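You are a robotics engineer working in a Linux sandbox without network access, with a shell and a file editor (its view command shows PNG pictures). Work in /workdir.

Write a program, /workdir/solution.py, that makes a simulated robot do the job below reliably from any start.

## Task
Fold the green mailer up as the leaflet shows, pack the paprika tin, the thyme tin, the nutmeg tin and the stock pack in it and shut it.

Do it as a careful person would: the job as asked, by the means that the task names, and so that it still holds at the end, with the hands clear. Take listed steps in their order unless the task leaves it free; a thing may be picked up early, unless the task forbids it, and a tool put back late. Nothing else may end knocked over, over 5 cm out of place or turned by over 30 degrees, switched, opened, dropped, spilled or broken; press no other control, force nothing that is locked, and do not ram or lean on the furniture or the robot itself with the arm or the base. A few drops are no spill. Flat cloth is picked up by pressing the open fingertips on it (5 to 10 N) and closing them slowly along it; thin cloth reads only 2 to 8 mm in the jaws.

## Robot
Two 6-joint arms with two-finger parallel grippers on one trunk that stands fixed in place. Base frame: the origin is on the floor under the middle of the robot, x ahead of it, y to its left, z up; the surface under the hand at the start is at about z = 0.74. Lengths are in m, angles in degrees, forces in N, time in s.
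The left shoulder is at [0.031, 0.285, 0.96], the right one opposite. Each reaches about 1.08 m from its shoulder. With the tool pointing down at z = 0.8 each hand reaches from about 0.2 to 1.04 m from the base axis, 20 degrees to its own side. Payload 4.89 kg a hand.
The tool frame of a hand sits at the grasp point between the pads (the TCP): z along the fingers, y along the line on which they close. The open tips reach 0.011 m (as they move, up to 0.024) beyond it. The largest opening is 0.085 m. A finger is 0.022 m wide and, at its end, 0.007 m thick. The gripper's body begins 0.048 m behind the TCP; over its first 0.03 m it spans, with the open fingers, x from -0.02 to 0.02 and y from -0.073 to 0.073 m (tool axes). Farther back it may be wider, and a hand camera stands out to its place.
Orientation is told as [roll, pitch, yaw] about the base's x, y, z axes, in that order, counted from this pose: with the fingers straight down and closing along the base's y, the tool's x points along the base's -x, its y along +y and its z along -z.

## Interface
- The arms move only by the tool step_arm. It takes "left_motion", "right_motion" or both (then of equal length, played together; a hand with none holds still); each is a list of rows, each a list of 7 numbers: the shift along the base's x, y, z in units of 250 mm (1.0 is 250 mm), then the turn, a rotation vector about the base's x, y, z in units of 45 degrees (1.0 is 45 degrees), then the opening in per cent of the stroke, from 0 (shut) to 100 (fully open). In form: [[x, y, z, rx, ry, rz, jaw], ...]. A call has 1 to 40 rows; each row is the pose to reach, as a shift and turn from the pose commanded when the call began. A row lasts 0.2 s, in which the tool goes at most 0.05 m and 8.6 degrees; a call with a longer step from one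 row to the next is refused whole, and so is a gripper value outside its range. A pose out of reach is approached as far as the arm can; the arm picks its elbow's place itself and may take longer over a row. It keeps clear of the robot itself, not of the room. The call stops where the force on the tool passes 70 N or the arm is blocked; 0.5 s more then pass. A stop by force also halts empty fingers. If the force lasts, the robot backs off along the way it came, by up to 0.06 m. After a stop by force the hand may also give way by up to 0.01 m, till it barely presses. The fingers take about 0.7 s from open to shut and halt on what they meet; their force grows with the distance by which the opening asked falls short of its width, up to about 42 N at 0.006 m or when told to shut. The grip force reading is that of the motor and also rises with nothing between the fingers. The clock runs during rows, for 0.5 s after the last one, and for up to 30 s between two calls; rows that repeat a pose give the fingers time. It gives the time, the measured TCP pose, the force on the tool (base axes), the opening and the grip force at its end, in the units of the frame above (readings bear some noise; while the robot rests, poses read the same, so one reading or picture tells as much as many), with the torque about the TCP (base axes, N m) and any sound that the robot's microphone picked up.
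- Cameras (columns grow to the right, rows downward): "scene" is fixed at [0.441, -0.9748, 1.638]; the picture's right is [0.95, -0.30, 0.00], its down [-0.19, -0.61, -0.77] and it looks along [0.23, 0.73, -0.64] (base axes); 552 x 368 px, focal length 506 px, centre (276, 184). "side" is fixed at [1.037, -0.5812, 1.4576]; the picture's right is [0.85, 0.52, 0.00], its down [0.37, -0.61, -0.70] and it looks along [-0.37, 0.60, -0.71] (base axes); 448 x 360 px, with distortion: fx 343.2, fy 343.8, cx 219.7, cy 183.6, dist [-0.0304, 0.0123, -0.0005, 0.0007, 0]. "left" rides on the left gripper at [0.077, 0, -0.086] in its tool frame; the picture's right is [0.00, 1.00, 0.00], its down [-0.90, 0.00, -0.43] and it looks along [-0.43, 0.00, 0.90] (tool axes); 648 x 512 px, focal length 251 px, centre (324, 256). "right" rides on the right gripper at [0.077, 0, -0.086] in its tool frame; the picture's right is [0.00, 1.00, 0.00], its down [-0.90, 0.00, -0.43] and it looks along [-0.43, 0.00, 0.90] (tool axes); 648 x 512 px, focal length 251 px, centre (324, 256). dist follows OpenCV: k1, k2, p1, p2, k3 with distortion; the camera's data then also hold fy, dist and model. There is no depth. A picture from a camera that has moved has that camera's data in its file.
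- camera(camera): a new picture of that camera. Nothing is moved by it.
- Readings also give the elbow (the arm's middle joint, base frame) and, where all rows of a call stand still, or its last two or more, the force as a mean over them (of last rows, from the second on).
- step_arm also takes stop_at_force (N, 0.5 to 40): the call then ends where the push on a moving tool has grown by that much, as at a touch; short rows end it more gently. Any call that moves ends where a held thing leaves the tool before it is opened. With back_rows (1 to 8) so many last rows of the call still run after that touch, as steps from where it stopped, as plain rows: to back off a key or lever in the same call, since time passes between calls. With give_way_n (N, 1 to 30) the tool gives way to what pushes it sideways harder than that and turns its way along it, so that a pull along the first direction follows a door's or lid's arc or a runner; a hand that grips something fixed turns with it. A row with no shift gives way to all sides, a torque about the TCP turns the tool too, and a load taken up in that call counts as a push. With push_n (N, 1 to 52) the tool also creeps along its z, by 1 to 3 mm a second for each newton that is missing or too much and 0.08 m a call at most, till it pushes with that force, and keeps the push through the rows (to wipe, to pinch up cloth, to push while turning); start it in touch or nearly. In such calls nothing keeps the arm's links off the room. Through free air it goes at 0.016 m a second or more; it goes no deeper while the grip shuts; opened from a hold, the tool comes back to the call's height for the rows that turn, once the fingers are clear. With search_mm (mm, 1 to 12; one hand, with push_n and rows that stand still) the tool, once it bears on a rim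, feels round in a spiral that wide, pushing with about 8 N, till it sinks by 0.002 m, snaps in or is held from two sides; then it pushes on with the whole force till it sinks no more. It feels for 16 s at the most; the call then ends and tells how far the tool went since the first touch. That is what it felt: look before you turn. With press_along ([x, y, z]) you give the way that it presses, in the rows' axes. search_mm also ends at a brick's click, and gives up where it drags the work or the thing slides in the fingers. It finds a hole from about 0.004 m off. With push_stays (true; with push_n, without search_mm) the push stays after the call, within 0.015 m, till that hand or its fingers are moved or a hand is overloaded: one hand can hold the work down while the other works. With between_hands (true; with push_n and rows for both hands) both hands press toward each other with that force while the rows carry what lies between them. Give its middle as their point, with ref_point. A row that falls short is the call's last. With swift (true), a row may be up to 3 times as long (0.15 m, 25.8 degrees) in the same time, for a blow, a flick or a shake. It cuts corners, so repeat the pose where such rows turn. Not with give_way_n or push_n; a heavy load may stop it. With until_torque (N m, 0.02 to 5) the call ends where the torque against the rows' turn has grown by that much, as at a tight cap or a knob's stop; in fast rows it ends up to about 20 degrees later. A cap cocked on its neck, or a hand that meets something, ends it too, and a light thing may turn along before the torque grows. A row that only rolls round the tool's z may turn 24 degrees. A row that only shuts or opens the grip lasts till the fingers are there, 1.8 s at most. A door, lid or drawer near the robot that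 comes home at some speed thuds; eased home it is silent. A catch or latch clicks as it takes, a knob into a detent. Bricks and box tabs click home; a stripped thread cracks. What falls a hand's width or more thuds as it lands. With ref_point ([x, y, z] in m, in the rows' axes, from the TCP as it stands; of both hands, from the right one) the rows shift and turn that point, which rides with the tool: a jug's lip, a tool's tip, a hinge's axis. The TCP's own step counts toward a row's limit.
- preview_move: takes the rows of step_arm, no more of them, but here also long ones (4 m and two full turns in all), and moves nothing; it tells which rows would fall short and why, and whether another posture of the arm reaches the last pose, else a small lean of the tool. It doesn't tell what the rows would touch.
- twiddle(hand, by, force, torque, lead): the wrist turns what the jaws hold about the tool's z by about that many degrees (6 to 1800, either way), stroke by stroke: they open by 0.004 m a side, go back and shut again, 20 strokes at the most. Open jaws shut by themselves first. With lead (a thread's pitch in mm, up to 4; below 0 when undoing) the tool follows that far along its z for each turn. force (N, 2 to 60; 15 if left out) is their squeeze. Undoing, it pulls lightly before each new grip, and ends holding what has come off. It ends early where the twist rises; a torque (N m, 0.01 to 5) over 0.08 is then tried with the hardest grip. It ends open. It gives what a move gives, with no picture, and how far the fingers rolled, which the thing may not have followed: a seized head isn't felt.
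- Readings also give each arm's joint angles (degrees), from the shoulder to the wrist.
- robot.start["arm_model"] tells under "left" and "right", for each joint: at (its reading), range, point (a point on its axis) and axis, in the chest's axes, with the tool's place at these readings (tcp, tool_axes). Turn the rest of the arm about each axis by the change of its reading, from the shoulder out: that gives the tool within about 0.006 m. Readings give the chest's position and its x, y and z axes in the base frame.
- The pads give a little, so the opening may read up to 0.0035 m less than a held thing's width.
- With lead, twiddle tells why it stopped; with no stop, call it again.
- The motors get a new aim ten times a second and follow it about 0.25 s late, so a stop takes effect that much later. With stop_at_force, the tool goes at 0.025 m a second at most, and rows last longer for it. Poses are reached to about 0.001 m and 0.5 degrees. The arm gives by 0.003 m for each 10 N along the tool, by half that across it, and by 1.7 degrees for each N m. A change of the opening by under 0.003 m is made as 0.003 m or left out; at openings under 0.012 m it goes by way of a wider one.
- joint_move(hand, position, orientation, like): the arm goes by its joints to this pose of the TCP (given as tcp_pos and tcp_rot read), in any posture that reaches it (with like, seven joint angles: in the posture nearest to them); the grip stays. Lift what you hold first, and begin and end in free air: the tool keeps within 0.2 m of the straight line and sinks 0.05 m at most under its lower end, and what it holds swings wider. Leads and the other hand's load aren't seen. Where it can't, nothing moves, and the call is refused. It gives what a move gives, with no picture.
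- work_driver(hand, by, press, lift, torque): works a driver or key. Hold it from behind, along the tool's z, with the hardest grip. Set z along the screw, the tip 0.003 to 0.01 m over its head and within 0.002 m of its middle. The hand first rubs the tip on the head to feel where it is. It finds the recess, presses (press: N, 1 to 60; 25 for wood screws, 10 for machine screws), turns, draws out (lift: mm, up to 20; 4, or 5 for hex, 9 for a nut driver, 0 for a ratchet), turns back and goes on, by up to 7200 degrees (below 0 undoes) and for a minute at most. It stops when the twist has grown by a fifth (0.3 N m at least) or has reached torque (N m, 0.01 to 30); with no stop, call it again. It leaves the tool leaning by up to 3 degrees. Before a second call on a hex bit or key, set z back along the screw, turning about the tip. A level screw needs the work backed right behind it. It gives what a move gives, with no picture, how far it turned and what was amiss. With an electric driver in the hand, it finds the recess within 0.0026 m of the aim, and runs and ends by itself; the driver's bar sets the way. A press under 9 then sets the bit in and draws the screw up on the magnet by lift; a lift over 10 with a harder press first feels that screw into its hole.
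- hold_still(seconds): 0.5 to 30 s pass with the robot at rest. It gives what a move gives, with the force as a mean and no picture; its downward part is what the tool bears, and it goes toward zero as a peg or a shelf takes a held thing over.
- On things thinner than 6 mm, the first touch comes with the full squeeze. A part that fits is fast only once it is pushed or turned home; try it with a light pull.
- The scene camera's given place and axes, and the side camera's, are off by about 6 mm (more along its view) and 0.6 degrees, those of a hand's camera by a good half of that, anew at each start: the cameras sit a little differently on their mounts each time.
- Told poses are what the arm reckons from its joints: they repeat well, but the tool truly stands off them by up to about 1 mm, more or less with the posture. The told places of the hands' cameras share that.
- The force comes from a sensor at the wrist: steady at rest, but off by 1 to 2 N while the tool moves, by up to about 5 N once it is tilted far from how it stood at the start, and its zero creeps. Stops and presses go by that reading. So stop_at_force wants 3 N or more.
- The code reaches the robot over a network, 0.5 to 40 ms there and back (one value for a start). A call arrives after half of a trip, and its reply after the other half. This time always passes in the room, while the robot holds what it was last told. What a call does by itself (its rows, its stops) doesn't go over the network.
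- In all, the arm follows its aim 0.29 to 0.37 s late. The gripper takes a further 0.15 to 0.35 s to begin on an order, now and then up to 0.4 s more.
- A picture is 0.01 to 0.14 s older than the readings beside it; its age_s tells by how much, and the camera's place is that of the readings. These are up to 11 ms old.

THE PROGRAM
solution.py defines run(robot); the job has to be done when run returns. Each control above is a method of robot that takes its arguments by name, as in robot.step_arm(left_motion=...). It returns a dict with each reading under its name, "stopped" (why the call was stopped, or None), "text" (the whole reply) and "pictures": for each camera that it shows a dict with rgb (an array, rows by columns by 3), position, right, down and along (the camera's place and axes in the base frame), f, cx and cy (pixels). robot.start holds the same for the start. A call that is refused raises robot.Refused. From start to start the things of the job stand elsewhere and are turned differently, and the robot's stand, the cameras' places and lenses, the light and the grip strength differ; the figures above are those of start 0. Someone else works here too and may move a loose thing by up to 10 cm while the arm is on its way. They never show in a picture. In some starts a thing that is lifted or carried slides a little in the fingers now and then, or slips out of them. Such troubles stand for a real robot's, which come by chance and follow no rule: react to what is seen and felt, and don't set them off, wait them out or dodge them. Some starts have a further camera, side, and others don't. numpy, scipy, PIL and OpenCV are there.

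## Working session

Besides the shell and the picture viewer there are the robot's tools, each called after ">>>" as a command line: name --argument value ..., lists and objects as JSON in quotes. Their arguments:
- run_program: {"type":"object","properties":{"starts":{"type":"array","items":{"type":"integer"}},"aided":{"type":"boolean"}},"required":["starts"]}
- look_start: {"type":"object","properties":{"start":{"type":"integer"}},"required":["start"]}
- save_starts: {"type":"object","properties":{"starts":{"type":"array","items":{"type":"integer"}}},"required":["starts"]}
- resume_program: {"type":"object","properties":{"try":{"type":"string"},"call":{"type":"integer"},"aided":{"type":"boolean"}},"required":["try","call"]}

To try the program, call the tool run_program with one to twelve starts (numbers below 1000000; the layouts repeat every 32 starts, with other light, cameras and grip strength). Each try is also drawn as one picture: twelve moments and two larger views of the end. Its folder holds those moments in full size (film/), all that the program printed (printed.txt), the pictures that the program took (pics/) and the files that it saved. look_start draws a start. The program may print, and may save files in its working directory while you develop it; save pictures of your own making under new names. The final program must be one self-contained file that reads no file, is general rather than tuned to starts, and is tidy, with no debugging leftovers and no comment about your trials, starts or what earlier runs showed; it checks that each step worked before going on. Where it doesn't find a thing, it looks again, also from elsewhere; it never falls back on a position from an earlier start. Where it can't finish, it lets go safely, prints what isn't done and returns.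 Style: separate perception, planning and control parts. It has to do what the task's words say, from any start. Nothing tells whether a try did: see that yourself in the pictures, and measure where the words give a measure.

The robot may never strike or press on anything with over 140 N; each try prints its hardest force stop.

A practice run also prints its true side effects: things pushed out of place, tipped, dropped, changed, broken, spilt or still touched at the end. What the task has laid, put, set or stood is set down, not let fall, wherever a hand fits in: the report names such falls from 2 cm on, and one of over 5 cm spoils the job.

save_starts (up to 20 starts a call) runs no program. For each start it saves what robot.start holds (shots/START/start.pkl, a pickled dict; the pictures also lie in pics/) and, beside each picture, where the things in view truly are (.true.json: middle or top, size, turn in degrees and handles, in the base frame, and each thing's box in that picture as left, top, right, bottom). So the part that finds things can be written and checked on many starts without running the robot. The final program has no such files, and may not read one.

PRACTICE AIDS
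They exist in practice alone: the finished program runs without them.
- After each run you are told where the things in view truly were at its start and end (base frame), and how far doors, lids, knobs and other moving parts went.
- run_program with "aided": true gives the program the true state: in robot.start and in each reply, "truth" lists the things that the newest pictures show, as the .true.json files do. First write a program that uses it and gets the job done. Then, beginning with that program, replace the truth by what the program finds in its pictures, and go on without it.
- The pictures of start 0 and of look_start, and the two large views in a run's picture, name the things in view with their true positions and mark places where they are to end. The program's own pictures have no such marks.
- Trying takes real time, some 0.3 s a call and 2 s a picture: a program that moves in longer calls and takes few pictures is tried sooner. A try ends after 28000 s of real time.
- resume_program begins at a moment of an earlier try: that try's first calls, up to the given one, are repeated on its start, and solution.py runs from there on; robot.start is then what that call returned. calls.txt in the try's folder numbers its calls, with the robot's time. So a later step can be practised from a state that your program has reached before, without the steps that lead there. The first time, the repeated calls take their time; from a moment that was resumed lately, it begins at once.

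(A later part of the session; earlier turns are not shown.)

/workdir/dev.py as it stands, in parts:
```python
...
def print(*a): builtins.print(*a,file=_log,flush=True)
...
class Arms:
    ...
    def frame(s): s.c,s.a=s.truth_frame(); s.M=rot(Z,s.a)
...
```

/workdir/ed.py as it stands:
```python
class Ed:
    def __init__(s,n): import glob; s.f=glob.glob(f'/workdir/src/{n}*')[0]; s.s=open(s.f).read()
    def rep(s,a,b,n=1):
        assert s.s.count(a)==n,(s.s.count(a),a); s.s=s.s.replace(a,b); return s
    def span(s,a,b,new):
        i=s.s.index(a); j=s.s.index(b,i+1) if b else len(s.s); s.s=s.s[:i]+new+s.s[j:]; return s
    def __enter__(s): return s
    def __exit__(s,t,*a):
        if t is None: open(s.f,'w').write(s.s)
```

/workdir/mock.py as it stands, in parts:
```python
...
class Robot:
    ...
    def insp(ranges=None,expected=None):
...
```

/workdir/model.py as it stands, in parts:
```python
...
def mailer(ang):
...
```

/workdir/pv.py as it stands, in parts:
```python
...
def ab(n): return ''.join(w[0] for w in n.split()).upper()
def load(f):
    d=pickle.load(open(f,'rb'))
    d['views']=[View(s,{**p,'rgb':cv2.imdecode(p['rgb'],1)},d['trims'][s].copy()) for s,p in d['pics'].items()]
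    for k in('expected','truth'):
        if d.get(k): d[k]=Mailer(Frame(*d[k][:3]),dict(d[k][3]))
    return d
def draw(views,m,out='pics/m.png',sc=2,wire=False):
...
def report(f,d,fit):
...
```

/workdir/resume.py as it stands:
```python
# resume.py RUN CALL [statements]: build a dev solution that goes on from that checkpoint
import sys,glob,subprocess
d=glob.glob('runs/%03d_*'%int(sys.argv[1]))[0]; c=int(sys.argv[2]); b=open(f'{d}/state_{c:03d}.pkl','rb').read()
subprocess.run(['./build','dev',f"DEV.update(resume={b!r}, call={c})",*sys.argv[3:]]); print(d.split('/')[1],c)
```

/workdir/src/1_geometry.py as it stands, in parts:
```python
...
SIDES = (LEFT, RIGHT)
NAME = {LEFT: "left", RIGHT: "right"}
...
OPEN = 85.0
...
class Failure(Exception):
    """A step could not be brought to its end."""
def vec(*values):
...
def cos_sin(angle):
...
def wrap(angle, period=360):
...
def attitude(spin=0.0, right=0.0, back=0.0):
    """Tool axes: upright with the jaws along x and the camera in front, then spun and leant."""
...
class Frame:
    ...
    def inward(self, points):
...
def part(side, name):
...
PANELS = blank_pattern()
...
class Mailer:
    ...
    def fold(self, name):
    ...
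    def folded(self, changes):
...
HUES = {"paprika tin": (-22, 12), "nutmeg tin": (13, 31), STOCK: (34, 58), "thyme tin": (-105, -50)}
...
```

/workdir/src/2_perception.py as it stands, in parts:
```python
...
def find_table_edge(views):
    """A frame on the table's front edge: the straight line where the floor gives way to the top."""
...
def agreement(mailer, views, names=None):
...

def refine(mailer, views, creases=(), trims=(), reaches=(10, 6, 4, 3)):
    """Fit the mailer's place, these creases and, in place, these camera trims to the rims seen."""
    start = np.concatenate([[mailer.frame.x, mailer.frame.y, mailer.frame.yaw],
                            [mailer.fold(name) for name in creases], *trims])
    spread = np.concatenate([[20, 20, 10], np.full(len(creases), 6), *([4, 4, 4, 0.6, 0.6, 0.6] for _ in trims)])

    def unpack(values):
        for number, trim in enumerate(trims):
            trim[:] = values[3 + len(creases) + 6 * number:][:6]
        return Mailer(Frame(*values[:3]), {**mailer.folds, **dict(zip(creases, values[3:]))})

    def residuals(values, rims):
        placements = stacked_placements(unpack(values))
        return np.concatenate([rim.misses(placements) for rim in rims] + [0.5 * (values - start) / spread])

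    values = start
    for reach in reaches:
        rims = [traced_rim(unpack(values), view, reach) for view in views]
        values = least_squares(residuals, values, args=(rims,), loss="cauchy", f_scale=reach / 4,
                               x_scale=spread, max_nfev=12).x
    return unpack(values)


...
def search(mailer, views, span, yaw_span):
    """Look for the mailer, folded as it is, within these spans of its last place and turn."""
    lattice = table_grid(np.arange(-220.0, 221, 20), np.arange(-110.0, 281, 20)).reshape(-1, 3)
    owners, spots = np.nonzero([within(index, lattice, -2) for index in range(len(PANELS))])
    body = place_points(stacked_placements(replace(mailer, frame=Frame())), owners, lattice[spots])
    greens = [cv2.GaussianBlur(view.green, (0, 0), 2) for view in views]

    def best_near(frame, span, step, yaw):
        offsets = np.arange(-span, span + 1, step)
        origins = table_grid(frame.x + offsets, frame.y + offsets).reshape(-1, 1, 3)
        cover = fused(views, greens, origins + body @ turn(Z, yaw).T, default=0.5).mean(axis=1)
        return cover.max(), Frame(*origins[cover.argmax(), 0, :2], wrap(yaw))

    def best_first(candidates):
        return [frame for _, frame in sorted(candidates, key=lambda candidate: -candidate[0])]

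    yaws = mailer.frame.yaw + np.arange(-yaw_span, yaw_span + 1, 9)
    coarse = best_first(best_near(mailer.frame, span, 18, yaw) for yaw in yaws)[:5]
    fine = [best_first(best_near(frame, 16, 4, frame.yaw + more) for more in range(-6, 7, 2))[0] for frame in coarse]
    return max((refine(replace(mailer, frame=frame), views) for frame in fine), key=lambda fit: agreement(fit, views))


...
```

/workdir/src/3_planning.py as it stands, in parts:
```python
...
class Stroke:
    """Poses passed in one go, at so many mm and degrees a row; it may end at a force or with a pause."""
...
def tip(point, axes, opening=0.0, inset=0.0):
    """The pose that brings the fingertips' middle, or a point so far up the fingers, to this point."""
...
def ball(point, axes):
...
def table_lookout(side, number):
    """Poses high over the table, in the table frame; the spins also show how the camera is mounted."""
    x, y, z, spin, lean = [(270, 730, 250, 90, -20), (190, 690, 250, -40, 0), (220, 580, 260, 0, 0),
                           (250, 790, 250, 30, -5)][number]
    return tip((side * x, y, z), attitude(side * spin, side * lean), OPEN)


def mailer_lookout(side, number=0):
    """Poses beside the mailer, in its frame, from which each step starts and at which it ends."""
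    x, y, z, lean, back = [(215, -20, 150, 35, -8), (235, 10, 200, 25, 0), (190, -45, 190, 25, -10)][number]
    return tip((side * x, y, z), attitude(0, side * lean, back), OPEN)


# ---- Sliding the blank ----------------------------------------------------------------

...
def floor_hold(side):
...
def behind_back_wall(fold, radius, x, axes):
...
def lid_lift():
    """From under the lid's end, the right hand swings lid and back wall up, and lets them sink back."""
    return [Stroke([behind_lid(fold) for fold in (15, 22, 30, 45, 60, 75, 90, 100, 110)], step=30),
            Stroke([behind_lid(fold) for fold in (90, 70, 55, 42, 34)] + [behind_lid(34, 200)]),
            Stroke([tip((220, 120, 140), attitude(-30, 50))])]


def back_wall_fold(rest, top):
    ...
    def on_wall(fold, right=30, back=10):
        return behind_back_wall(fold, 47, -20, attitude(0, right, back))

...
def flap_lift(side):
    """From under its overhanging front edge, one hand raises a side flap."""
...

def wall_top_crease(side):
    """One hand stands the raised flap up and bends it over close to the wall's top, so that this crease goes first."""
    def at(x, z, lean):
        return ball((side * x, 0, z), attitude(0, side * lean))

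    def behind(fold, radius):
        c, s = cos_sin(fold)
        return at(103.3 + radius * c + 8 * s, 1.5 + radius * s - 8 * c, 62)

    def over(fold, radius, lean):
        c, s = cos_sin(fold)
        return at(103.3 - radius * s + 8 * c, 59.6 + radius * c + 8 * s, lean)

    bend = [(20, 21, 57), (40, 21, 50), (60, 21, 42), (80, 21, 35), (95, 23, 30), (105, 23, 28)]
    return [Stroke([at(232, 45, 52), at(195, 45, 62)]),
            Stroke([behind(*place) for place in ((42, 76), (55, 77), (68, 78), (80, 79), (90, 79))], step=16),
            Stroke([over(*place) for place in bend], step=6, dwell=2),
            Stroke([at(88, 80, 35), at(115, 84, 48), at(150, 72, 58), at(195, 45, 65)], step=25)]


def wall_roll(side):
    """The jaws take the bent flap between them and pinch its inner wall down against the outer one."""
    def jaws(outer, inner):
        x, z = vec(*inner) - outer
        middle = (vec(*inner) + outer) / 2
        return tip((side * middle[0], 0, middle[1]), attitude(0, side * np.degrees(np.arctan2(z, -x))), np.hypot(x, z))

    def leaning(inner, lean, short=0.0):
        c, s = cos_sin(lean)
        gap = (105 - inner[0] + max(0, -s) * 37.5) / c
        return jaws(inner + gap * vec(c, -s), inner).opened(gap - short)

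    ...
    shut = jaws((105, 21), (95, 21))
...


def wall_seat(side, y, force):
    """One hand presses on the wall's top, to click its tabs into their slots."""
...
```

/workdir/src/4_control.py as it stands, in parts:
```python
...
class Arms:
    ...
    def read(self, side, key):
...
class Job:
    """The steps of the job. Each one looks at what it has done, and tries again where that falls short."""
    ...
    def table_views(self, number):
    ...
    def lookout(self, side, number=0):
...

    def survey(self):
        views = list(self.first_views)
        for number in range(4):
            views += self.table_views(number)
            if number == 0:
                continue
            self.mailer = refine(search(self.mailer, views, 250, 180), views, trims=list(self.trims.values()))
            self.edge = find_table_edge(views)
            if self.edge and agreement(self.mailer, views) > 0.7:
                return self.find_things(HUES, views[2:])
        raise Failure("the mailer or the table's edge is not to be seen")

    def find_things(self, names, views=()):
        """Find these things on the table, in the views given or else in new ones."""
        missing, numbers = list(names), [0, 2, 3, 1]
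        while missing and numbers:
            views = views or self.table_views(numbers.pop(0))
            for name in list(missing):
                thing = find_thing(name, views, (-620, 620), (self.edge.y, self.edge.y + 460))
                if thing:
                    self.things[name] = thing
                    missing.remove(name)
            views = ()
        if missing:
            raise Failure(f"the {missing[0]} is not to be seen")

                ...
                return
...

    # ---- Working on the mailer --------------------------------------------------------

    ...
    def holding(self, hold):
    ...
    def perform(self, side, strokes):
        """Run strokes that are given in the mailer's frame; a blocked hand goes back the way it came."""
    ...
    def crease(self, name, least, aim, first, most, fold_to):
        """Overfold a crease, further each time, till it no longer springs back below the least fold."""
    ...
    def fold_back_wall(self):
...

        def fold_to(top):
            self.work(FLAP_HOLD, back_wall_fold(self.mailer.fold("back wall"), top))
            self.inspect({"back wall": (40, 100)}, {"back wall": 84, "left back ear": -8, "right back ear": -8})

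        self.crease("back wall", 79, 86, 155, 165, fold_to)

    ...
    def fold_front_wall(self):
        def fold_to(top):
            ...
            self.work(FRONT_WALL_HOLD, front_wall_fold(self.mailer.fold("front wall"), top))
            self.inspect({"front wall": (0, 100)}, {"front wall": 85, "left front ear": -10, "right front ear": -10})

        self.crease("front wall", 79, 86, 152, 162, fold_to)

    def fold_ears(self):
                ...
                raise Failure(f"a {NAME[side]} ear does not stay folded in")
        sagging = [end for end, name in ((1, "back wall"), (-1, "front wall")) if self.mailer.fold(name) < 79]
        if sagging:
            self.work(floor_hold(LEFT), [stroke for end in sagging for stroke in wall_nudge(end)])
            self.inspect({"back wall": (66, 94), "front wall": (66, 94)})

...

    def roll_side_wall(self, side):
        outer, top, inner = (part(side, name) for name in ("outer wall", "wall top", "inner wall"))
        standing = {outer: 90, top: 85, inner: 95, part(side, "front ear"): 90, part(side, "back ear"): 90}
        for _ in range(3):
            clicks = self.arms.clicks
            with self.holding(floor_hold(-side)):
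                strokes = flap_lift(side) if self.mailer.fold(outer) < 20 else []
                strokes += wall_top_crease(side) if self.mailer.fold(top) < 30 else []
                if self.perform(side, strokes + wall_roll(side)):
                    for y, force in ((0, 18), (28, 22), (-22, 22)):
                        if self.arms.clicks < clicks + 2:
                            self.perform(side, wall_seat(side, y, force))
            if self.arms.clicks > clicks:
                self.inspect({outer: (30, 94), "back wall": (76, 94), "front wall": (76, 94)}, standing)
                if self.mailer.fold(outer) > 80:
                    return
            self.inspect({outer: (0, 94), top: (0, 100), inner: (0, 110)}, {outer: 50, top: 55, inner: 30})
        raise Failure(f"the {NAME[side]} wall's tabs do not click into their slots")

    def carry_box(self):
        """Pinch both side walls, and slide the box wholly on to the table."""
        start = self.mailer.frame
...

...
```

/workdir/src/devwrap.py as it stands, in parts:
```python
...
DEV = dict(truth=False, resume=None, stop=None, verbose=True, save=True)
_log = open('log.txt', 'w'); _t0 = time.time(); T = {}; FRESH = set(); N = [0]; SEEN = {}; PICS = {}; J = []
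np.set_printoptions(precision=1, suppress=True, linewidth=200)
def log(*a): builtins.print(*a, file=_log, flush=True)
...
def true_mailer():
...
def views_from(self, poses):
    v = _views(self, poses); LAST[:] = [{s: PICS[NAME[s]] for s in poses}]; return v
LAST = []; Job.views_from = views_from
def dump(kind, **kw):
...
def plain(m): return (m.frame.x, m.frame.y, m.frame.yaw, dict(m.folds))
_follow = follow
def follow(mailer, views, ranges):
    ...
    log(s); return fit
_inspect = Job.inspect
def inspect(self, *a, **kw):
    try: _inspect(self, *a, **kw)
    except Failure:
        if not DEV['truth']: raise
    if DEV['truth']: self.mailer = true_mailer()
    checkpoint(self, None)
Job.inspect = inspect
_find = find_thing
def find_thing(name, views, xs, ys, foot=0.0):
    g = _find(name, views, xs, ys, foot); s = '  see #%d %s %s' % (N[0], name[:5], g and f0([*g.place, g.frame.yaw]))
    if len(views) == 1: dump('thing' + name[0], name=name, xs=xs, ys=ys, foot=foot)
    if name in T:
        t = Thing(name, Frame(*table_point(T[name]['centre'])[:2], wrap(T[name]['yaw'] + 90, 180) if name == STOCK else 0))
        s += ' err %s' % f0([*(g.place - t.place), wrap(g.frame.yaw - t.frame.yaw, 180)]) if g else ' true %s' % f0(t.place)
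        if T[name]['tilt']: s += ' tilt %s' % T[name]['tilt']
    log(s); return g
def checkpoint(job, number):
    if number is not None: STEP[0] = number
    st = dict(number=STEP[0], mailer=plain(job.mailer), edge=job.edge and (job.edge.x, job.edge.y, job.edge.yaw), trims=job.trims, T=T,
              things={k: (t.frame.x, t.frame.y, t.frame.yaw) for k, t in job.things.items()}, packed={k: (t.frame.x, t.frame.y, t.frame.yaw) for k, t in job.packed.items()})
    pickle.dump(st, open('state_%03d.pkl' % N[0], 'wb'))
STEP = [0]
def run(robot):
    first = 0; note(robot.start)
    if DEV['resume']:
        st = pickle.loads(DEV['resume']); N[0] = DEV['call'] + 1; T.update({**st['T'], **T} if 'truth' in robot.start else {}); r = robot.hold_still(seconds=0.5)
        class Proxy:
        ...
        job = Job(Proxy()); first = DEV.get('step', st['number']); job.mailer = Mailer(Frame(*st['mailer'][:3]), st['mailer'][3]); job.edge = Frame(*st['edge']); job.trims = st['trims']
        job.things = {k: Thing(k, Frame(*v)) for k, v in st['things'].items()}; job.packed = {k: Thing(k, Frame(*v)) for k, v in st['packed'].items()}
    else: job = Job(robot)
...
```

```bash
cd /workdir && cat > t1.py <<'EOF'
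from pv import *
TR={'4':{-1:vec(1.21,-.25,-3.86,.18,.19,-.29),1:vec(-.6,1.53,-3.89,-.07,-.08,-.01)},'5':{-1:vec(.23,.38,4.12,-.16,-.29,-.26),1:vec(-3.68,-.47,-4.33,.17,.41,.12)}}
for s,ids in(('4',(82,95,112,129,135,143,151,196,232)),('5',(102,110,123,140,157,163,171,179,226,262,296))):
    for i in ids:
        f=f'runs/042_start{s}/look_{i:03d}.pkl'; d=load(f)
        for v in d['views']: v.trim=TR[s][v.side]
        if i in(95,110,123): d['expected']=replace(d['truth'].folded({'back wall':83}))
        fit=follow(d['expected'],d['views'],d['ranges']); report(f,d,fit)
        if (s,i)==('5',226): draw(d['views'],d['truth'])
EOF
python3 t1.py
```

```text
042_4/082 ag 0.96 (true 0.63) err(-0.1,0.4,-0.1) BW=84/93?
042_4/095 ag 0.94 (true 0.96) err(0.2,-0.4,0.0) FW=85/86?
042_4/112 ag 0.94 (true 0.93) err(0.1,0.0,-0.0) BW=80/80? FW=82/82? RBE=87/88? RFE=87/89
042_4/129 ag 0.88 (true 0.92) err(0.2,0.1,0.0) BW=79/80? FW=85/82? LBE=86/88? LFE=86/89
042_4/135 ag 0.92 (true 0.92) err(0.3,0.4,-0.0)
042_4/143 ag 0.78 (true 0.80) err(0.0,-0.6,0.0)
042_4/151 ag 0.78 (true 0.76) err(-0.1,0.3,0.1)
042_4/196 ag 0.51 (true 0.84) err(-0.6,-2.3,-0.5) ROW=52/50 RWT=58/39 RIW=36/69
042_4/232 ag 0.82 (true 0.91) err(-0.3,-0.1,-0.0) ROW=64/50 RWT=65/39 RIW=28/71
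042_5/102 ag 0.98 (true 0.59) err(-0.1,0.3,-0.1) BW=83/93?
042_5/110 ag 0.97 (true 0.59) err(0.7,-0.3,-0.2)
042_5/123 ag 0.95 (true 0.91) err(0.7,0.8,-0.2) FW=84/85?
042_5/140 ag 0.95 (true 0.92) err(0.0,0.2,-0.3) BW=79/79? FW=83/81? RBE=86/87? RFE=89/90
042_5/157 ag 0.91 (true 0.90) err(0.3,-0.4,-0.1) BW=79/79? FW=78/80? LBE=86/87? LFE=86/89
042_5/163 ag 0.92 (true 0.88) err(0.3,-0.7,-0.2)
042_5/171 ag 0.75 (true 0.72) err(0.9,-0.3,-0.3)
042_5/179 ag 0.76 (true 0.75) err(0.6,-0.6,-0.2)
042_5/226 ag 0.55 (true 0.89) err(0.2,-1.5,-0.6) ROW=50/51 RWT=60/38 RIW=37/70
042_5/262 ag 0.81 (true 0.91) err(0.3,-2.0,-0.7) ROW=51/51 RWT=57/32 RIW=41/76
042_5/296 ag 0.81 (true 0.90) err(0.4,0.4,0.1) ROW=67/50 RWT=60/22 RIW=32/82
```

View /workdir/pics/m.png

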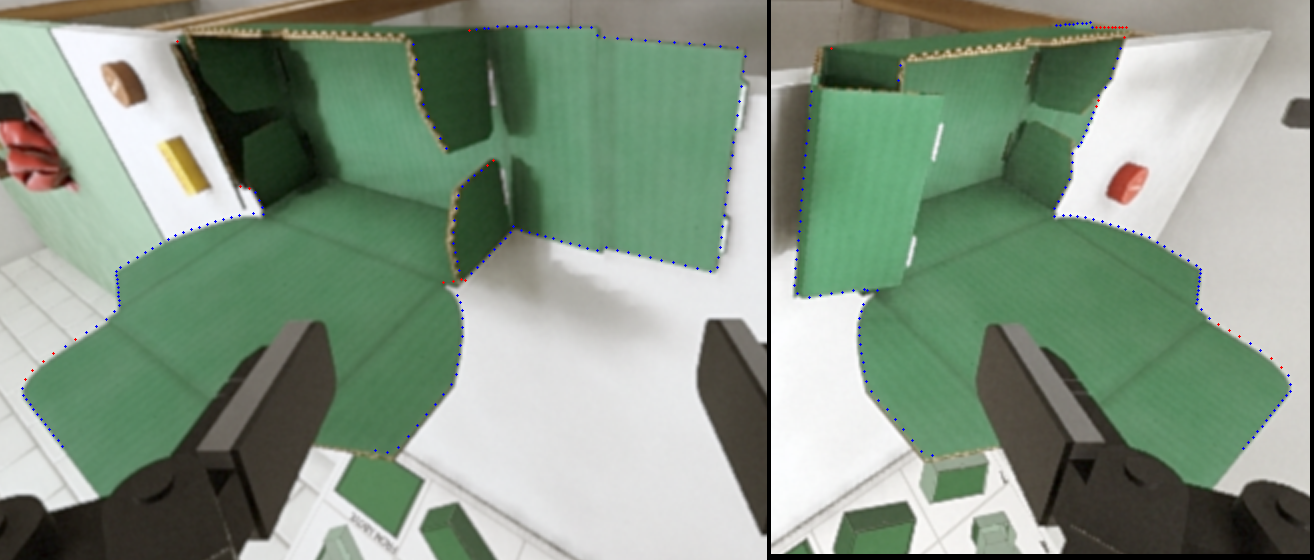

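```bash
cd /workdir
python3 - <<'EOF'
from ed import Ed
with Ed(3) as e:
    e.span('def mailer_lookout','# ---- Sliding','''LOOKOUTS = [((215, -20, 150), 0, 35, -8), ((235, 10, 200), 0, 25, 0), ((190, -45, 190), 0, 25, -10),
            ((200, 40, 140), -70, 0, 0), ((115, 10, 110), 0, 0, 0), ((135, 40, 130), 90, 0, 0)]


def mailer_lookout(side, number=0):
    """Poses beside the mailer, in its frame. Each step starts and ends at the first one.

    The last three, spun to different sides, show how the camera sits on its mount.
    """
    (x, y, z), spin, lean, back = LOOKOUTS[number]
    return tip((side * x, y, z), attitude(side * spin, side * lean, back), OPEN)


''')
    e.rep('''"""Poses high over the table, in the table frame; the spins also show how the camera is mounted."""''','''"""Poses high over the table, in the table frame."""''')
    e.rep('''        return behind_back_wall(fold, 47, -20, attitude(0, right, back))''','''        return behind_back_wall(fold, np.interp(fold, [150, 175], [47, 43]), -20, attitude(0, right, back))''')
    e.span('def wall_top_crease','def wall_roll','''def wall_top_crease(side, again):
    """One hand stands the raised flap up and bends it over close to the wall's top, so that this crease goes first.

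    Where the inner wall has already taken a bend, the hand presses on the narrow wall top itself.
    """
    def at(x, z, lean):
        return ball((side * x, 0, z), attitude(0, side * lean))

    def behind(fold, radius):
        c, s = cos_sin(fold)
        return at(103.3 + radius * c + 8 * s, 1.5 + radius * s - 8 * c, 62)

    def over(fold, radius, lean, offset=8):
        c, s = cos_sin(fold)
        return at(103.3 - radius * s + offset * c, 59.6 + radius * c + offset * s, lean)

    if again:
        rise = [(30, 50), (50, 50), (65, 52), (80, 54), (92, 56)]
        bend = [(20, 4, 55, 7), (40, 6, 45, 6), (60, 7, 32, 4), (80, 7, 20, 1), (95, 7, 12, -3)]
    else:
        rise = [(42, 76), (55, 77), (68, 78), (80, 79), (90, 79)]
        bend = [(20, 21, 57), (40, 21, 50), (60, 21, 42), (80, 21, 35), (95, 23, 30), (105, 23, 28)]
    return [Stroke([at(232, 45, 52), at(195, 35 if again else 45, 62)]),
            Stroke([behind(*place) for place in rise], step=16),
            Stroke([over(*place) for place in bend], step=6, dwell=2),
            Stroke([at(92, 80, 35), at(115, 84, 48), at(150, 72, 58), at(195, 45, 65)], step=25)]


''')
with Ed(4) as e:
    e.span('    def survey(self):','    def find_things','''    def survey(self):
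        views = list(self.first_views) + self.table_views(0)
        for number in (1, 2, 3):
            views += self.table_views(number)
            self.mailer = refine(search(self.mailer, views, 250, 180), views, trims=list(self.trims.values()))
            self.edge = find_table_edge(views)
            if self.edge and agreement(self.mailer, views) > 0.6:
                break
        else:
            raise Failure("the mailer or the table's edge is not to be seen")
        self.calibrate()
        self.edge = find_table_edge(views) or self.edge
        self.find_things(HUES, views[2:])

    def calibrate(self):
        """Learn from close views of the flat blank how the cameras sit on their mounts."""
        for _ in range(3):
            views = [view for number in (3, 4, 5, 0) for view in self.close_views(number)]
            self.mailer = refine(self.mailer, views, trims=list(self.trims.values()))
            if agreement(self.mailer, views) > 0.8:
                return
            self.inspect()

''')
    e.rep('''    def survey(self):''','''    def close_views(self, number):
        return self.views_from({side: self.lookout(side, number) for side in SIDES})

    def survey(self):''')
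    e.span('    def inspect(self','    # ---- Working on','''    def inspect(self, ranges=None, *guesses):
        """Look at the mailer with both hands. The creases of ranges may have moved within them, likely as guessed."""
        ranges = ranges or {}
        starts = [self.mailer.folded(guess) for guess in guesses or [{}]]
        for number in range(3):
            views = self.close_views(number)
            fit = best_fit([follow(start, views, ranges) for start in starts], views)
            if agreement(fit, views) < 0.7:
                fit = best_fit([fit, follow(search(starts[0], views, 110, 36), views, ranges)], views)
            if agreement(fit, views) > 0.55:
                self.mailer = fit
                return
        raise Failure("the mailer does not look as it should")

''')
    e.rep('self.crease("back wall", 79, 86, 155, 165, fold_to)','self.crease("back wall", 85, 89, 166, 178, fold_to)')
    e.rep('self.crease("front wall", 79, 86, 152, 162, fold_to)','self.crease("front wall", 85, 89, 159, 168, fold_to)')
    e.rep('''{"back wall": 84, "left back ear": -8, "right back ear": -8}''','''{"back wall": 88, "left back ear": -10, "right back ear": -10}''')
    e.rep('''{"front wall": 85, "left front ear": -10, "right front ear": -10}''','''{"front wall": 88, "left front ear": -14, "right front ear": -14}''')
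    e.rep('self.mailer.fold(name) < 79]','self.mailer.fold(name) < 87]')
    e.rep('''            self.inspect({"back wall": (66, 94), "front wall": (66, 94)})''','''            self.inspect({"back wall": (66, 94), "front wall": (66, 94)}, {"back wall": 88, "front wall": 88})''')
    e.span('    def roll_side_wall(self, side):','    def carry_box','''    def roll_side_wall(self, side):
        outer, top, inner = creases = [part(side, name) for name in ("outer wall", "wall top", "inner wall")]
        ears = {part(side, "front ear"): 90, part(side, "back ear"): 90}
        outcomes = [(90, 85, 95), (52, 58, 40), (52, 38, 70), (52, 15, 80), (50, 53, 3), (40, 0, 0), (0, 0, 0)]
        for _ in range(4):
            clicks = self.arms.clicks
            with self.holding(floor_hold(-side)):
                strokes = flap_lift(side) if self.mailer.fold(outer) < 20 else []
                strokes += wall_top_crease(side, again=self.mailer.fold(inner) > 25)
                if self.perform(side, strokes + wall_roll(side)):
                    for y, force in ((0, 18), (28, 22), (-22, 22)):
                        if self.arms.clicks < clicks + 2:
                            self.perform(side, wall_seat(side, y, force))
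            guesses = outcomes[:1] if self.arms.clicks >= clicks + 2 else outcomes
            self.inspect({outer: (0, 94), "back wall": (76, 94), "front wall": (76, 94)},
                         *({**ears, **dict(zip(creases, folds))} for folds in guesses))
            if self.arms.clicks > clicks and self.mailer.fold(outer) > 80:
                return
        raise Failure(f"the {NAME[side]} wall's tabs do not click into their slots")

''')
with Ed(2) as e:
    e.rep('''def refine(mailer''','''def best_fit(mailers, views):
    return max(mailers, key=lambda mailer: agreement(mailer, views))


def refine(mailer''')
    e.rep('''    return max((refine(replace(mailer, frame=frame), views) for frame in fine), key=lambda fit: agreement(fit, views))''','''    return best_fit([refine(replace(mailer, frame=frame), views) for frame in fine], views)''')
s=open('src/devwrap.py').read()
i=s.index('_follow = follow'); j=s.index('_find = find_thing')
s=s[:i]+'''_inspect = Job.inspect
def verdict(self, ranges):
    views = LASTV[0]; fit = self.mailer
    s = 'LOOK #%d ag %.2f at(%.0f,%.0f,%.1f)' % (N[0], agreement(fit, views), fit.frame.x, fit.frame.y, fit.frame.yaw)
    if T:
        m = true_mailer(); s += ' err(%.1f,%.1f,%.1f)' % (*m.frame.inward(fit.frame.origin)[:2], wrap(fit.frame.yaw - m.frame.yaw))
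        s += ''.join(' %s=%.0f/%.0f%s' % (ab(n), fit.fold(n), m.fold(n), '' if n in FRESH else '?') for n in PANELS if n in ranges or (abs(fit.fold(n) - m.fold(n)) > 6 and n in FRESH))
    else: s += ''.join(' %s=%.0f' % (ab(n), fit.fold(n)) for n in ranges)
    log(s)
def inspect(self, ranges=None, *guesses):
    before = self.mailer; n = N[0]
    try: _inspect(self, ranges, *guesses)
    except Failure:
        log('inspect failed')
        if not DEV['truth']: raise
    finally:
        dump('look', expected=plain(before.folded(guesses[0] if guesses else {})), guesses=guesses, ranges=ranges or {}, truth=plain(true_mailer()) if T else None)
    if N[0] > n + 3: log('   looked again')
    verdict(self, ranges or {})
    if DEV['truth']: self.mailer = true_mailer()
    checkpoint(self, None)
Job.inspect = inspect
_calibrate = Job.calibrate
def calibrate(self):
    log('trims before', *self.trims.values()); _calibrate(self); verdict(self, {})
Job.calibrate = calibrate
'''+s[j:]
s=s.replace("LAST[:] = [{s: PICS[NAME[s]] for s in poses}]; return v\nLAST = []","LAST[:] = [{s: PICS[NAME[s]] for s in poses}]; LASTV[:] = [v]; return v\nLAST = []; LASTV = []")
s=s.replace("    if DEV['resume']:","    if DEV['resume'] and robot.start['time'] > 1:")
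s=s.replace("        job.things = {k: Thing","        exec(DEV.get('then', ''), globals(), dict(job=job))\n        job.things = {k: Thing")
s=s.replace("T = {}; FRESH","T = {}; FRESH")
open('src/devwrap.py','w').write(s)
open('resume.py','w').write('''# resume.py RUN_START CALL [statements]: build a dev solution that goes on from that checkpoint
import sys,glob,subprocess
r,_,s=sys.argv[1].partition('_'); d=glob.glob('runs/%03d_start%s'%(int(r),s or '*'))[0]; c=int(sys.argv[2]); b=open(f'{d}/state_{c:03d}.pkl','rb').read()
subprocess.run(['./build','dev',f"DEV.update(resume={b!r}, call={c})",*sys.argv[3:]]); print(d.split('/')[1],c)
''')
EOF
grep -n "def note" -A6 src/devwrap.py; cat mock.py | head -70
```

```text
10:def note(r):
11-    if 'truth' in r:
12-        t = r['truth']; t = t['things'] if isinstance(t, dict) else t; FRESH.clear()
13-        for x in t:
14-            n = x['name'].replace('green mailer ', '').replace('lid wing', 'wing').replace('tuck flap', 'tuck'); T[n] = x; FRESH.add(n)
15-def true_mailer():
16-    m = T['green mailer']; c = table_point(m['centre']); a = m['yaw'] + 90; num = den = 0
"""Kinematic dry run of the program: reach, self collision, hand against hand, hand against table."""
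import sys,pickle,time,inspect as I
exec(''.join(open(f'src/{n}.py').read() for n in ('1_geometry','2_perception','3_planning','4_control')))
import model as M
from truth_tab import load
np.set_printoptions(precision=0,suppress=True,linewidth=170)
EDGES=[507,607,558,461,458,602,509,508,553,509,559,461,460,555,509,554,502,560,462,460,603,559,458,556,511,555,507,508,608,557,556,558]
B=BASE_TO_TABLE
class Robot:
    class Refused(Exception): pass
    def __init__(s,n):
        s.start=pickle.load(open(f'shots/{n}/start.pkl','rb')); s.log=[]; s.t=0; s.calls=0
        s.p={h:np.array(s.start[h+'_tcp_pos'])*1000 for h in ('left','right')}; s.w={h:85 for h in s.p}
        s.R={h:Rotation.from_euler('xyz',s.start[h+'_tcp_rot'],degrees=True).as_matrix()*(-1,1,-1) for h in s.p}
        s.q={h:np.array(s.start[h+'_joint angles']) for h in s.p}
    def reply(s):
        s.calls+=1; r={'stopped':None,'text':'','heard':'click, click' if s.where().count('roll_side_wall') and s.w['left']+s.w['right']==0 else ''}
        for h in s.p:
            r[h+'_tcp_pos']=s.p[h]/1000; r[h+'_tcp_rot']=Rotation.from_matrix(s.R[h]*(-1,1,-1)).as_euler('xyz',degrees=True); r[h+'_width']=s.w[h]/1000; r[h+'_gripper_force']=15
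        return r
    def where(s): return '/'.join([f.function for f in I.stack(0)[::-1] if f.function in vars(Job) or f.function.startswith('fold_')])
    def poses(s,h,rows): return [(s.p[h]+np.array(r[:3])*250,Rotation.from_rotvec(np.array(r[3:6])*45,degrees=True).as_matrix()@s.R[h],r[6]*.85) for r in rows]
    def step_arm(s,left_motion=None,right_motion=None,**kw):
        P={h:s.poses(h,m) for h,m in (('left',left_motion),('right',right_motion)) if m}; n=len(next(iter(P.values()))); assert 1<=n<=40; w=s.where()
        for i in range(n):
            for h in P:
                p,R,j=P[h][i]; d=np.linalg.norm(p-s.p[h]); assert d<=50 and np.degrees(Rotation.from_matrix(R@s.R[h].T).magnitude())<=8.6 and 0<=j<=85.0001
                s.p[h],s.R[h],s.w[h]=p,R,j
            s.t+=max(.2,d/25) if 'stop_at_force' in kw else .2
            s.log.append((w,s.calls,tuple(P),dict(s.p),dict(s.R),dict(s.w),JOB.mailer,dict(JOB.things),set(JOB.packed)))
        s.t+=.5; return s.reply()
    def preview_move(s,left_motion=None,right_motion=None):
        h='left' if left_motion else 'right'; ok=True
        for p,R,j in s.poses(h,left_motion or right_motion):
            q,e=M.ik(h,p,R,s.q[h]); ok&=e<1
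        return {'text':'every row is in reach' if ok else 'would fall short'}
    def hold_still(s,seconds): s.t+=seconds; return s.reply()
    def camera(s,camera): s.t+=0; s.pics=getattr(s,'pics',0)+1; return {'pictures':{camera:None}}
def dry(n,collide):
    global JOB,View,find_thing
    T=load(n); r=Robot(n); View=lambda *a:None; JOB=job=Job(r); m=T['green mailer']
    def survey():
        job.table_views(0); job.table_views(1)
        job.mailer=Mailer(Frame(*table_point(m['centre'])[:2],wrap(m['yaw']+90))); job.edge=Frame(15,EDGES[n],0)
        job.things={k:Thing(k,Frame(*table_point(T[k]['centre'])[:2],wrap(T[k]['yaw']+90,180) if k==STOCK else 0)) for k in HUES}
    def insp(ranges=None,expected=None):
        job.mailer=job.mailer.folded(expected or {}); job.views_from({side:job.lookout(side) for side in SIDES})
    def inside(side,names):
        job.views_from({side:inside_lookout().on(job.mailer.frame)})
        for k,p in zip(list(HUES)[:2]+[list(HUES)[3],STOCK],((-58,24),(57,-16),(-14,-16),(21,32))):
            if k in names: job.packed[k]=Thing(k,Frame(*p))
    job.survey=survey; job.inspect=insp; job.look_inside=inside; find_thing=lambda name,*a:job.things[name]
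    ts=[]
    for title,step in job.steps(): step(); ts.append(round(r.t))
    print(f'== {n} edge {EDGES[n]} calls {r.calls} pics {r.pics} t',ts,{k[:3]:t.place for k,t in job.things.items()})
    q=dict(r.q); bad={}; ext=0; arms={}
    def note(k,w,v,info):
        if (k,w) not in bad or v>bad[k,w][0]: bad[k,w]=(v,info)
    for i,(w,c,hs,p,R,j,ml,things,packed) in enumerate(r.log):
        last=i+1==len(r.log) or r.log[i+1][1]!=c
        if i%3 and not last: continue
        for h in hs:
            q[h],e=M.ik(h,p[h],R[h],q[h]); pts=M.fk(h,q[h])[2]; info=(h,c,ml.frame.inward(table_point(p[h]/1000)),q[h])
            if e>1: note('reach',w,e,info)
            if q[h][3]>154: note('elbow',w,q[h][3],info)
            d=np.hypot(pts[5][0]-30,pts[5][2]-960)
            if q[h][1]>48 and q[h][0]>28 and pts[5][2]<880 or q[h][1]<-50: note('beam',w,240-d,info)
            rg=np.array(M.AM[h]['range']); o=np.maximum(rg[:,0]-q[h],q[h]-rg[:,1]); o[2]=-99
            if o.max()>-5: note('joint%d'%o.argmax(),w,o.max(),info)
            if abs(q[h][5])<12 or abs(q[h][5])>168: note('singular',w,1,info)
```

```bash
cd /workdir && sed -i 's/def insp(ranges=None,expected=None):/def insp(ranges=None,expected=None,*more):/' mock.py && python3 - <<'EOF'
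s=open('/workdir/mock.py').read()
s=s.replace("    def insp(","        for k in (3,4,5,0): job.close_views(k)\n    def insp(")
open('/workdir/mock.py','w').write(s)
EOF
python3 mock.py c 4 5 2>&1 | cut -c1-220 | head -40; python3 resume.py 42_5 226 "DEV.update(step=5, then='job.mailer=true_mailer(); job.make_room=lambda:0; job.slide=lambda b:0')"
```

```text
<string>:1132: UserWarning: Gimbal lock detected. Setting third angle to zero since it is not possible to uniquely determine all angles.
== 4 edge 458 calls 285 pics 60 t [17, 49, 120, 147, 220, 339, 348, 427, 509, 544] {'pap': array([-326.,  867.]), 'nut': array([375., 763.]), 'sto': array([375., 598.]), 'thy': array([-357.,  773.])}
   hands fold_front_wall/crease/fold_to/work/perform 2.0 13.0 coup- coup+ 60
   elbow roll_side_walls/roll_side_wall/perform 154.8 right 112 [248. -76.  57.] [-12.  11.   0. 155. 176.  67. -13.]
   singular fold_lid_flaps/crease/fold_tuck/work/perform 1 right 229 [116.  60. 204.] [-7. 49.  0. 71. 30. 12.  0.]
   left extent fold_lid_flaps/crease/fold_wing/work/perform 572.6 left 252 [-195.  105.  117.] [-11.  43.  -0.  98. 123.  21.  72.]
== 5 edge 602 calls 297 pics 64 t [17, 46, 138, 165, 237, 357, 365, 446, 528, 563] {'pap': array([-345.,  757.]), 'nut': array([420., 652.]), 'sto': array([365., 746.]), 'thy': array([-320.,  877.])}
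   hands fold_front_wall/crease/fold_to/work/perform 2.0 13.0 coup- coup+ 72
   left extent roll_side_walls/roll_side_wall/perform 576.7 left 159 [-247.    0.   56.] [-14.  36.   0. 111. 130.  40. -22.]
   singular fold_lid_flaps/crease/fold_tuck/work/perform 1 right 241 [ 79.  60. 204.] [-3. 56. -0. 58. 23.  8.  0.]
   left extent fold_lid_flaps/crease/fold_wing/work/perform 571.0 left 264 [-199.   91.  126.] [-11.  44.   0.  90. 121.  24.  70.]
042_start5 226
```

>>> resume_program --try "042_start5" --call 226 --aided true

```text
start 5: the program ran to its end; ended at 694 s after 162 calls; force stops 0; side effects: none; picture: runs/043_start5/film.png
truly, at the start (base frame, m): green mailer middle [0.779, 0.006, 0.741], turned 106.0 degrees; paprika tin middle [0.771, 0.311, 0.75], turned -101.0 degrees; green mailer inside top [0.775, 0.005, 0.743], turned 106.0 degrees; thyme tin middle [0.877, 0.32, 0.75], turned 158.0 degrees; nutmeg tin middle [0.707, -0.227, 0.75], turned -64.0 degrees; stock pack middle [0.746, -0.365, 0.749], turned -163.0 degrees; green mailer left lid wing middle [0.643, -0.152, 0.741], turned to 0.0 degrees (shut 90.0, open 0.0); green mailer tuck flap middle [0.532, -0.067, 0.741], turned to -0.0 degrees (shut 90.0, open 0.0); green mailer right lid wing middle [0.578, 0.065, 0.741], turned to 0.0 degrees (shut 90.0, open 0.0); green mailer right back ear middle [0.66, 0.103, 0.741], turned to 0.0 degrees (shut 90.0, open 0.0); green mailer right inner wall middle [0.723, 0.195, 0.741], turned to 0.0 degrees (shut 90.0, open 0.0); green mailer right wall top middle [0.732, 0.164, 0.741], turned to 0.0 degrees (shut 90.0, open 0.0); green mailer lid middle [0.612, -0.043, 0.741], turned to -0.0 degrees (shut 90.0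, open 0.0); green mailer right outer wall middle [0.742, 0.133, 0.741], turned to -0.0 degrees (shut 90.0, open 0.0); green mailer left back ear middle [0.732, -0.139, 0.741], turned to 0.0 degrees (shut 90.0, open 0.0); green mailer back wall middle [0.694, -0.019, 0.741], turned to -0.0 degrees (shut 90.0, open 0.0)
truly, at the end (base frame, m): green mailer middle [0.653, -0.014, 0.741], turned -89.0 degrees; paprika tin middle [0.764, 0.345, 0.75], turned -100.0 degrees; green mailer inside top [0.657, -0.014, 0.743], turned -89.0 degrees; thyme tin middle [0.877, 0.32, 0.75], turned 158.0 degrees; nutmeg tin middle [0.658, -0.42, 0.75], turned -64.0 degrees; stock pack middle [0.746, -0.365, 0.749], turned -163.0 degrees; green mailer right wall top middle [0.655, -0.154, 0.79], turned to 34.7 degrees (shut 90.0, open 0.0); green mailer right inner wall middle [0.655, -0.126, 0.8], turned to 80.8 degrees (shut 90.0, open 0.0); green mailer left lid wing middle [0.723, 0.1, 0.857], turned to 0.1 degrees (shut 90.0, open 0.0); green mailer right lid wing middle [0.726, -0.127, 0.858], turned to 0.1 degrees (shut 90.0, open 0.0); green mailer left inner wall middle [0.65, 0.182, 0.742], turned to -0.0 degrees (shut 90.0, open 0.0); green mailer right outer wall middle [0.655, -0.136, 0.764], turned to 51.4 degrees (shut 90.0, open 0.0); green mailer left wall top middle [0.651, 0.151, 0.742], turned to -0.0 degrees (shut 90.0, open 0.0); green mailer right front ear middle [0.618, -0.115, 0.772], turned to 88.5 degrees (shut 90.0, open 0.0); green mailer left front ear middle [0.616, 0.086, 0.772], turned to 88.5 degrees (shut 90.0, open 0.0); green mailer left outer wall middle [0.651, 0.118, 0.742], turned to 0.5 degrees (shut 90.0, open 0.0)
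truly, parts that move: green mailer left lid wing turns from 90 (shut) to 0 (open) degrees: 0 at the start, 0 to 0.1 on the way, 0.1 at the end; green mailer tuck flap turns from 90 (shut) to 0 (open) degrees: -0 at the start, -0 to 1.7 on the way, 1.1 at the end; green mailer right lid wing turns from 90 (shut) to 0 (open) degrees: 0 at the start, 0 to 0.1 on the way, 0.1 at the end; green mailer right back ear turns from 90 (shut) to 0 (open) degrees: 0 at the start, -20.7 to 149.3 on the way, 86.8 at the end; green mailer right inner wall turns from 90 (shut) to 0 (open) degrees: 0 at the start, 0 to 137.5 on the way, 80.8 at the end; green mailer right wall top turns from 90 (shut) to 0 (open) degrees: 0 at the start, 0 to 71.4 on the way, 34.7 at the end; green mailer lid turns from 90 (shut) to 0 (open) degrees: -0 at the start, -0 to 9.8 on the way, 0.5 at the end; green mailer right outer wall turns from 90 (shut) to 0 (open) degrees: -0 at the start, -0 to 95.5 on the way, 51.4 at the end
FAILED roll in the side walls the right wall's tabs do not click into their slots
```

>>> run_program --starts '[4,1]' --aided true

```text
start 4: the program ran to its end; ended at 734 s after 394 calls; force stops 0; side effects: none; picture: runs/044_start4/film.png
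truly, at the start (base frame, m): green mailer middle [0.627, 0.096, 0.741], turned -88.0 degrees; paprika tin middle [0.867, 0.326, 0.75], turned 2.0 degrees; green mailer inside top [0.631, 0.096, 0.743], turned -88.0 degrees; thyme tin middle [0.773, 0.357, 0.75], turned -110.0 degrees; nutmeg tin middle [0.766, -0.143, 0.75], turned -32.0 degrees; stock pack middle [0.601, -0.192, 0.749], turned 155.0 degrees; green mailer right inner wall middle [0.635, -0.1, 0.741], turned to 0.0 degrees (shut 90.0, open 0.0); green mailer right wall top middle [0.634, -0.069, 0.741], turned to 0.0 degrees (shut 90.0, open 0.0); green mailer left front ear middle [0.534, 0.218, 0.741], turned to -0.0 degrees (shut 90.0, open 0.0); green mailer right back ear middle [0.719, -0.026, 0.741], turned to 0.0 degrees (shut 90.0, open 0.0); green mailer left inner wall middle [0.618, 0.293, 0.741], turned to 0.0 degrees (shut 90.0, open 0.0); green mailer right outer wall middle [0.632, -0.036, 0.741], turned to -0.0 degrees (shut 90.0, open 0.0); green mailer left wall top middle [0.619, 0.261, 0.741], turned to 0.0 degrees (shut 90.0, open 0.0); green mailer left outer wall middle [0.621, 0.228, 0.741], turned to -0.0 degrees (shut 90.0, open 0.0); green mailer right lid wing middle [0.807, -0.01, 0.741], turned to 0.0 degrees (shut 90.0, open 0.0); green mailer right front ear middle [0.545, -0.034, 0.741], turned to -0.0 degrees (shut 90.0, open 0.0)
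truly, at the end (base frame, m): green mailer middle [0.638, -0.015, 0.741], turned -85.0 degrees; paprika tin middle [0.655, 0.043, 0.753], turned 10.0 degrees; green mailer inside top [0.642, -0.014, 0.743], turned -85.0 degrees; thyme tin middle [0.614, -0.003, 0.753], turned -105.0 degrees; nutmeg tin middle [0.627, -0.074, 0.753], turned -22.0 degrees; stock pack middle [0.673, -0.035, 0.752], turned 95.0 degrees; green mailer right wall top middle [0.647, -0.115, 0.8], turned to 82.6 degrees (shut 90.0, open 0.0); green mailer left wall top middle [0.629, 0.085, 0.8], turned to 85.5 degrees (shut 90.0, open 0.0); green mailer right front ear middle [0.614, -0.117, 0.77], turned to 89.5 degrees (shut 90.0, open 0.0); green mailer right outer wall middle [0.648, -0.118, 0.771], turned to 89.6 degrees (shut 90.0, open 0.0); green mailer right lid wing middle [0.646, -0.105, 0.778], turned to 93.7 degrees (shut 90.0, open 0.0); green mailer left outer wall middle [0.629, 0.088, 0.771], turned to 89.5 degrees (shut 90.0, open 0.0); green mailer right inner wall middle [0.647, -0.111, 0.772], turned to 96.7 degrees (shut 90.0, open 0.0); green mailer left lid wing middle [0.629, 0.075, 0.778], turned to 94.9 degrees (shut 90.0, open 0.0); green mailer left inner wall middle [0.629, 0.081, 0.772], turned to 93.7 degrees (shut 90.0, open 0.0); green mailer left front ear middle [0.596, 0.082, 0.77], turned to 89.5 degrees (shut 90.0, open 0.0)
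truly, parts that move: green mailer right inner wall turns from 90 (shut) to 0 (open) degrees: 0 at the start, -0.1 to 100.2 on the way, 96.7 at the end; green mailer right wall top turns from 90 (shut) to 0 (open) degrees: 0 at the start, 0 to 99.6 on the way, 82.6 at the end; green mailer left front ear turns from 90 (shut) to 0 (open) degrees: -0 at the start, -51.5 to 154.6 on the way, 89.5 at the end; green mailer right back ear turns from 90 (shut) to 0 (open) degrees: 0 at the start, -55.8 to 151.8 on the way, 89.5 at the end; green mailer left inner wall turns from 90 (shut) to 0 (open) degrees: 0 at the start, 0 to 109.9 on the way, 93.7 at the end; green mailer right outer wall turns from 90 (shut) to 0 (open) degrees: -0 at the start, -0 to 90.4 on the way, 89.6 at the end; green mailer left wall top turns from 90 (shut) to 0 (open) degrees: 0 at the start, 0 to 99.6 on the way, 85.5 at the end; green mailer left outer wall turns from 90 (shut) to 0 (open) degrees: -0 at the start, -0.1 to 90.4 on the way, 89.5 at the end
all done

start 1: the program ran to its end; ended at 731 s after 412 calls; force stops 0; side effects: none; picture: runs/044_start1/film.png
truly, at the start (base frame, m): green mailer middle [0.731, -0.042, 0.741], turned -88.0 degrees; paprika tin middle [0.719, 0.277, 0.75], turned 165.0 degrees; green mailer inside top [0.735, -0.042, 0.743], turned -88.0 degrees; thyme tin middle [0.839, 0.236, 0.75], turned -32.0 degrees; nutmeg tin middle [0.852, -0.417, 0.75], turned 97.0 degrees; stock pack middle [0.741, -0.332, 0.749], turned -59.0 degrees; green mailer right inner wall middle [0.736, -0.238, 0.741], turned to 0.0 degrees (shut 90.0, open 0.0); green mailer right wall top middle [0.736, -0.206, 0.741], turned to 0.0 degrees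 (shut 90.0, open 0.0); green mailer right front ear middle [0.648, -0.17, 0.741], turned to -0.0 degrees (shut 90.0, open 0.0); green mailer right outer wall middle [0.735, -0.174, 0.741], turned to -0.0 degrees (shut 90.0, open 0.0); green mailer right back ear middle [0.821, -0.165, 0.741], turned to 0.0 degrees (shut 90.0, open 0.0); green mailer left inner wall middle [0.726, 0.155, 0.741], turned to 0.0 degrees (shut 90.0, open 0.0); green mailer left front ear middle [0.641, 0.082, 0.741], turned to -0.0 degrees (shut 90.0, open 0.0); green mailer left wall top middle [0.727, 0.123, 0.741], turned to 0.0 degrees (shut 90.0, open 0.0); green mailer front wall middle [0.643, -0.044, 0.741], turned to 0.0 degrees (shut 90.0, open 0.0); green mailer left outer wall middle [0.728, 0.091, 0.741], turned to -0.0 degrees (shut 90.0, open 0.0)
truly, at the end (base frame, m): green mailer middle [0.691, -0.015, 0.741], turned -85.0 degrees; paprika tin middle [0.707, 0.044, 0.753], turned 174.0 degrees; green mailer inside top [0.695, -0.015, 0.743], turned -85.0 degrees; thyme tin middle [0.664, -0.002, 0.753], turned -25.0 degrees; nutmeg tin middle [0.678, -0.074, 0.753], turned 105.0 degrees; stock pack middle [0.725, -0.035, 0.752], turned -85.0 degrees; green mailer right wall top middle [0.7, -0.115, 0.8], turned to 81.4 degrees (shut 90.0, open 0.0); green mailer left wall top middle [0.681, 0.084, 0.8], turned to 82.7 degrees (shut 90.0, open 0.0); green mailer right front ear middle [0.667, -0.118, 0.77], turned to 89.5 degrees (shut 90.0, open 0.0); green mailer right outer wall middle [0.701, -0.118, 0.771], turned to 89.6 degrees (shut 90.0, open 0.0); green mailer left outer wall middle [0.681, 0.088, 0.771], turned to 89.6 degrees (shut 90.0, open 0.0); green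 mailer right lid wing middle [0.699, -0.106, 0.778], turned to 93.6 degrees (shut 90.0, open 0.0); green mailer right inner wall middle [0.7, -0.111, 0.772], turned to 97.8 degrees (shut 90.0, open 0.0); green mailer left inner wall middle [0.682, 0.081, 0.772], turned to 96.5 degrees (shut 90.0, open 0.0); green mailer left lid wing middle [0.682, 0.075, 0.778], turned to 93.7 degrees (shut 90.0, open 0.0); green mailer left back ear middle [0.714, 0.087, 0.769], turned to 89.5 degrees (shut 90.0, open 0.0)
truly, parts that move: green mailer right inner wall turns from 90 (shut) to 0 (open) degrees: 0 at the start, 0 to 110.5 on the way, 97.8 at the end; green mailer right wall top turns from 90 (shut) to 0 (open) degrees: 0 at the start, 0 to 99.3 on the way, 81.4 at the end; green mailer right front ear turns from 90 (shut) to 0 (open) degrees: -0 at the start, -47.3 to 151.4 on the way, 89.5 at the end; green mailer right outer wall turns from 90 (shut) to 0 (open) degrees: -0 at the start, -0 to 90.4 on the way, 89.6 at the end; green mailer right back ear turns from 90 (shut) to 0 (open) degrees: 0 at the start, -45.6 to 151.3 on the way, 89.5 at the end; green mailer left inner wall turns from 90 (shut) to 0 (open) degrees: 0 at the start, 0 to 111.4 on the way, 96.5 at the end; green mailer left front ear turns from 90 (shut) to 0 (open) degrees: -0 at the start, -47.3 to 152.9 on the way, 89.5 at the end; green mailer left wall top turns from 90 (shut) to 0 (open) degrees: 0 at the start, 0 to 99.4 on the way, 82.7 at the end
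all done
```

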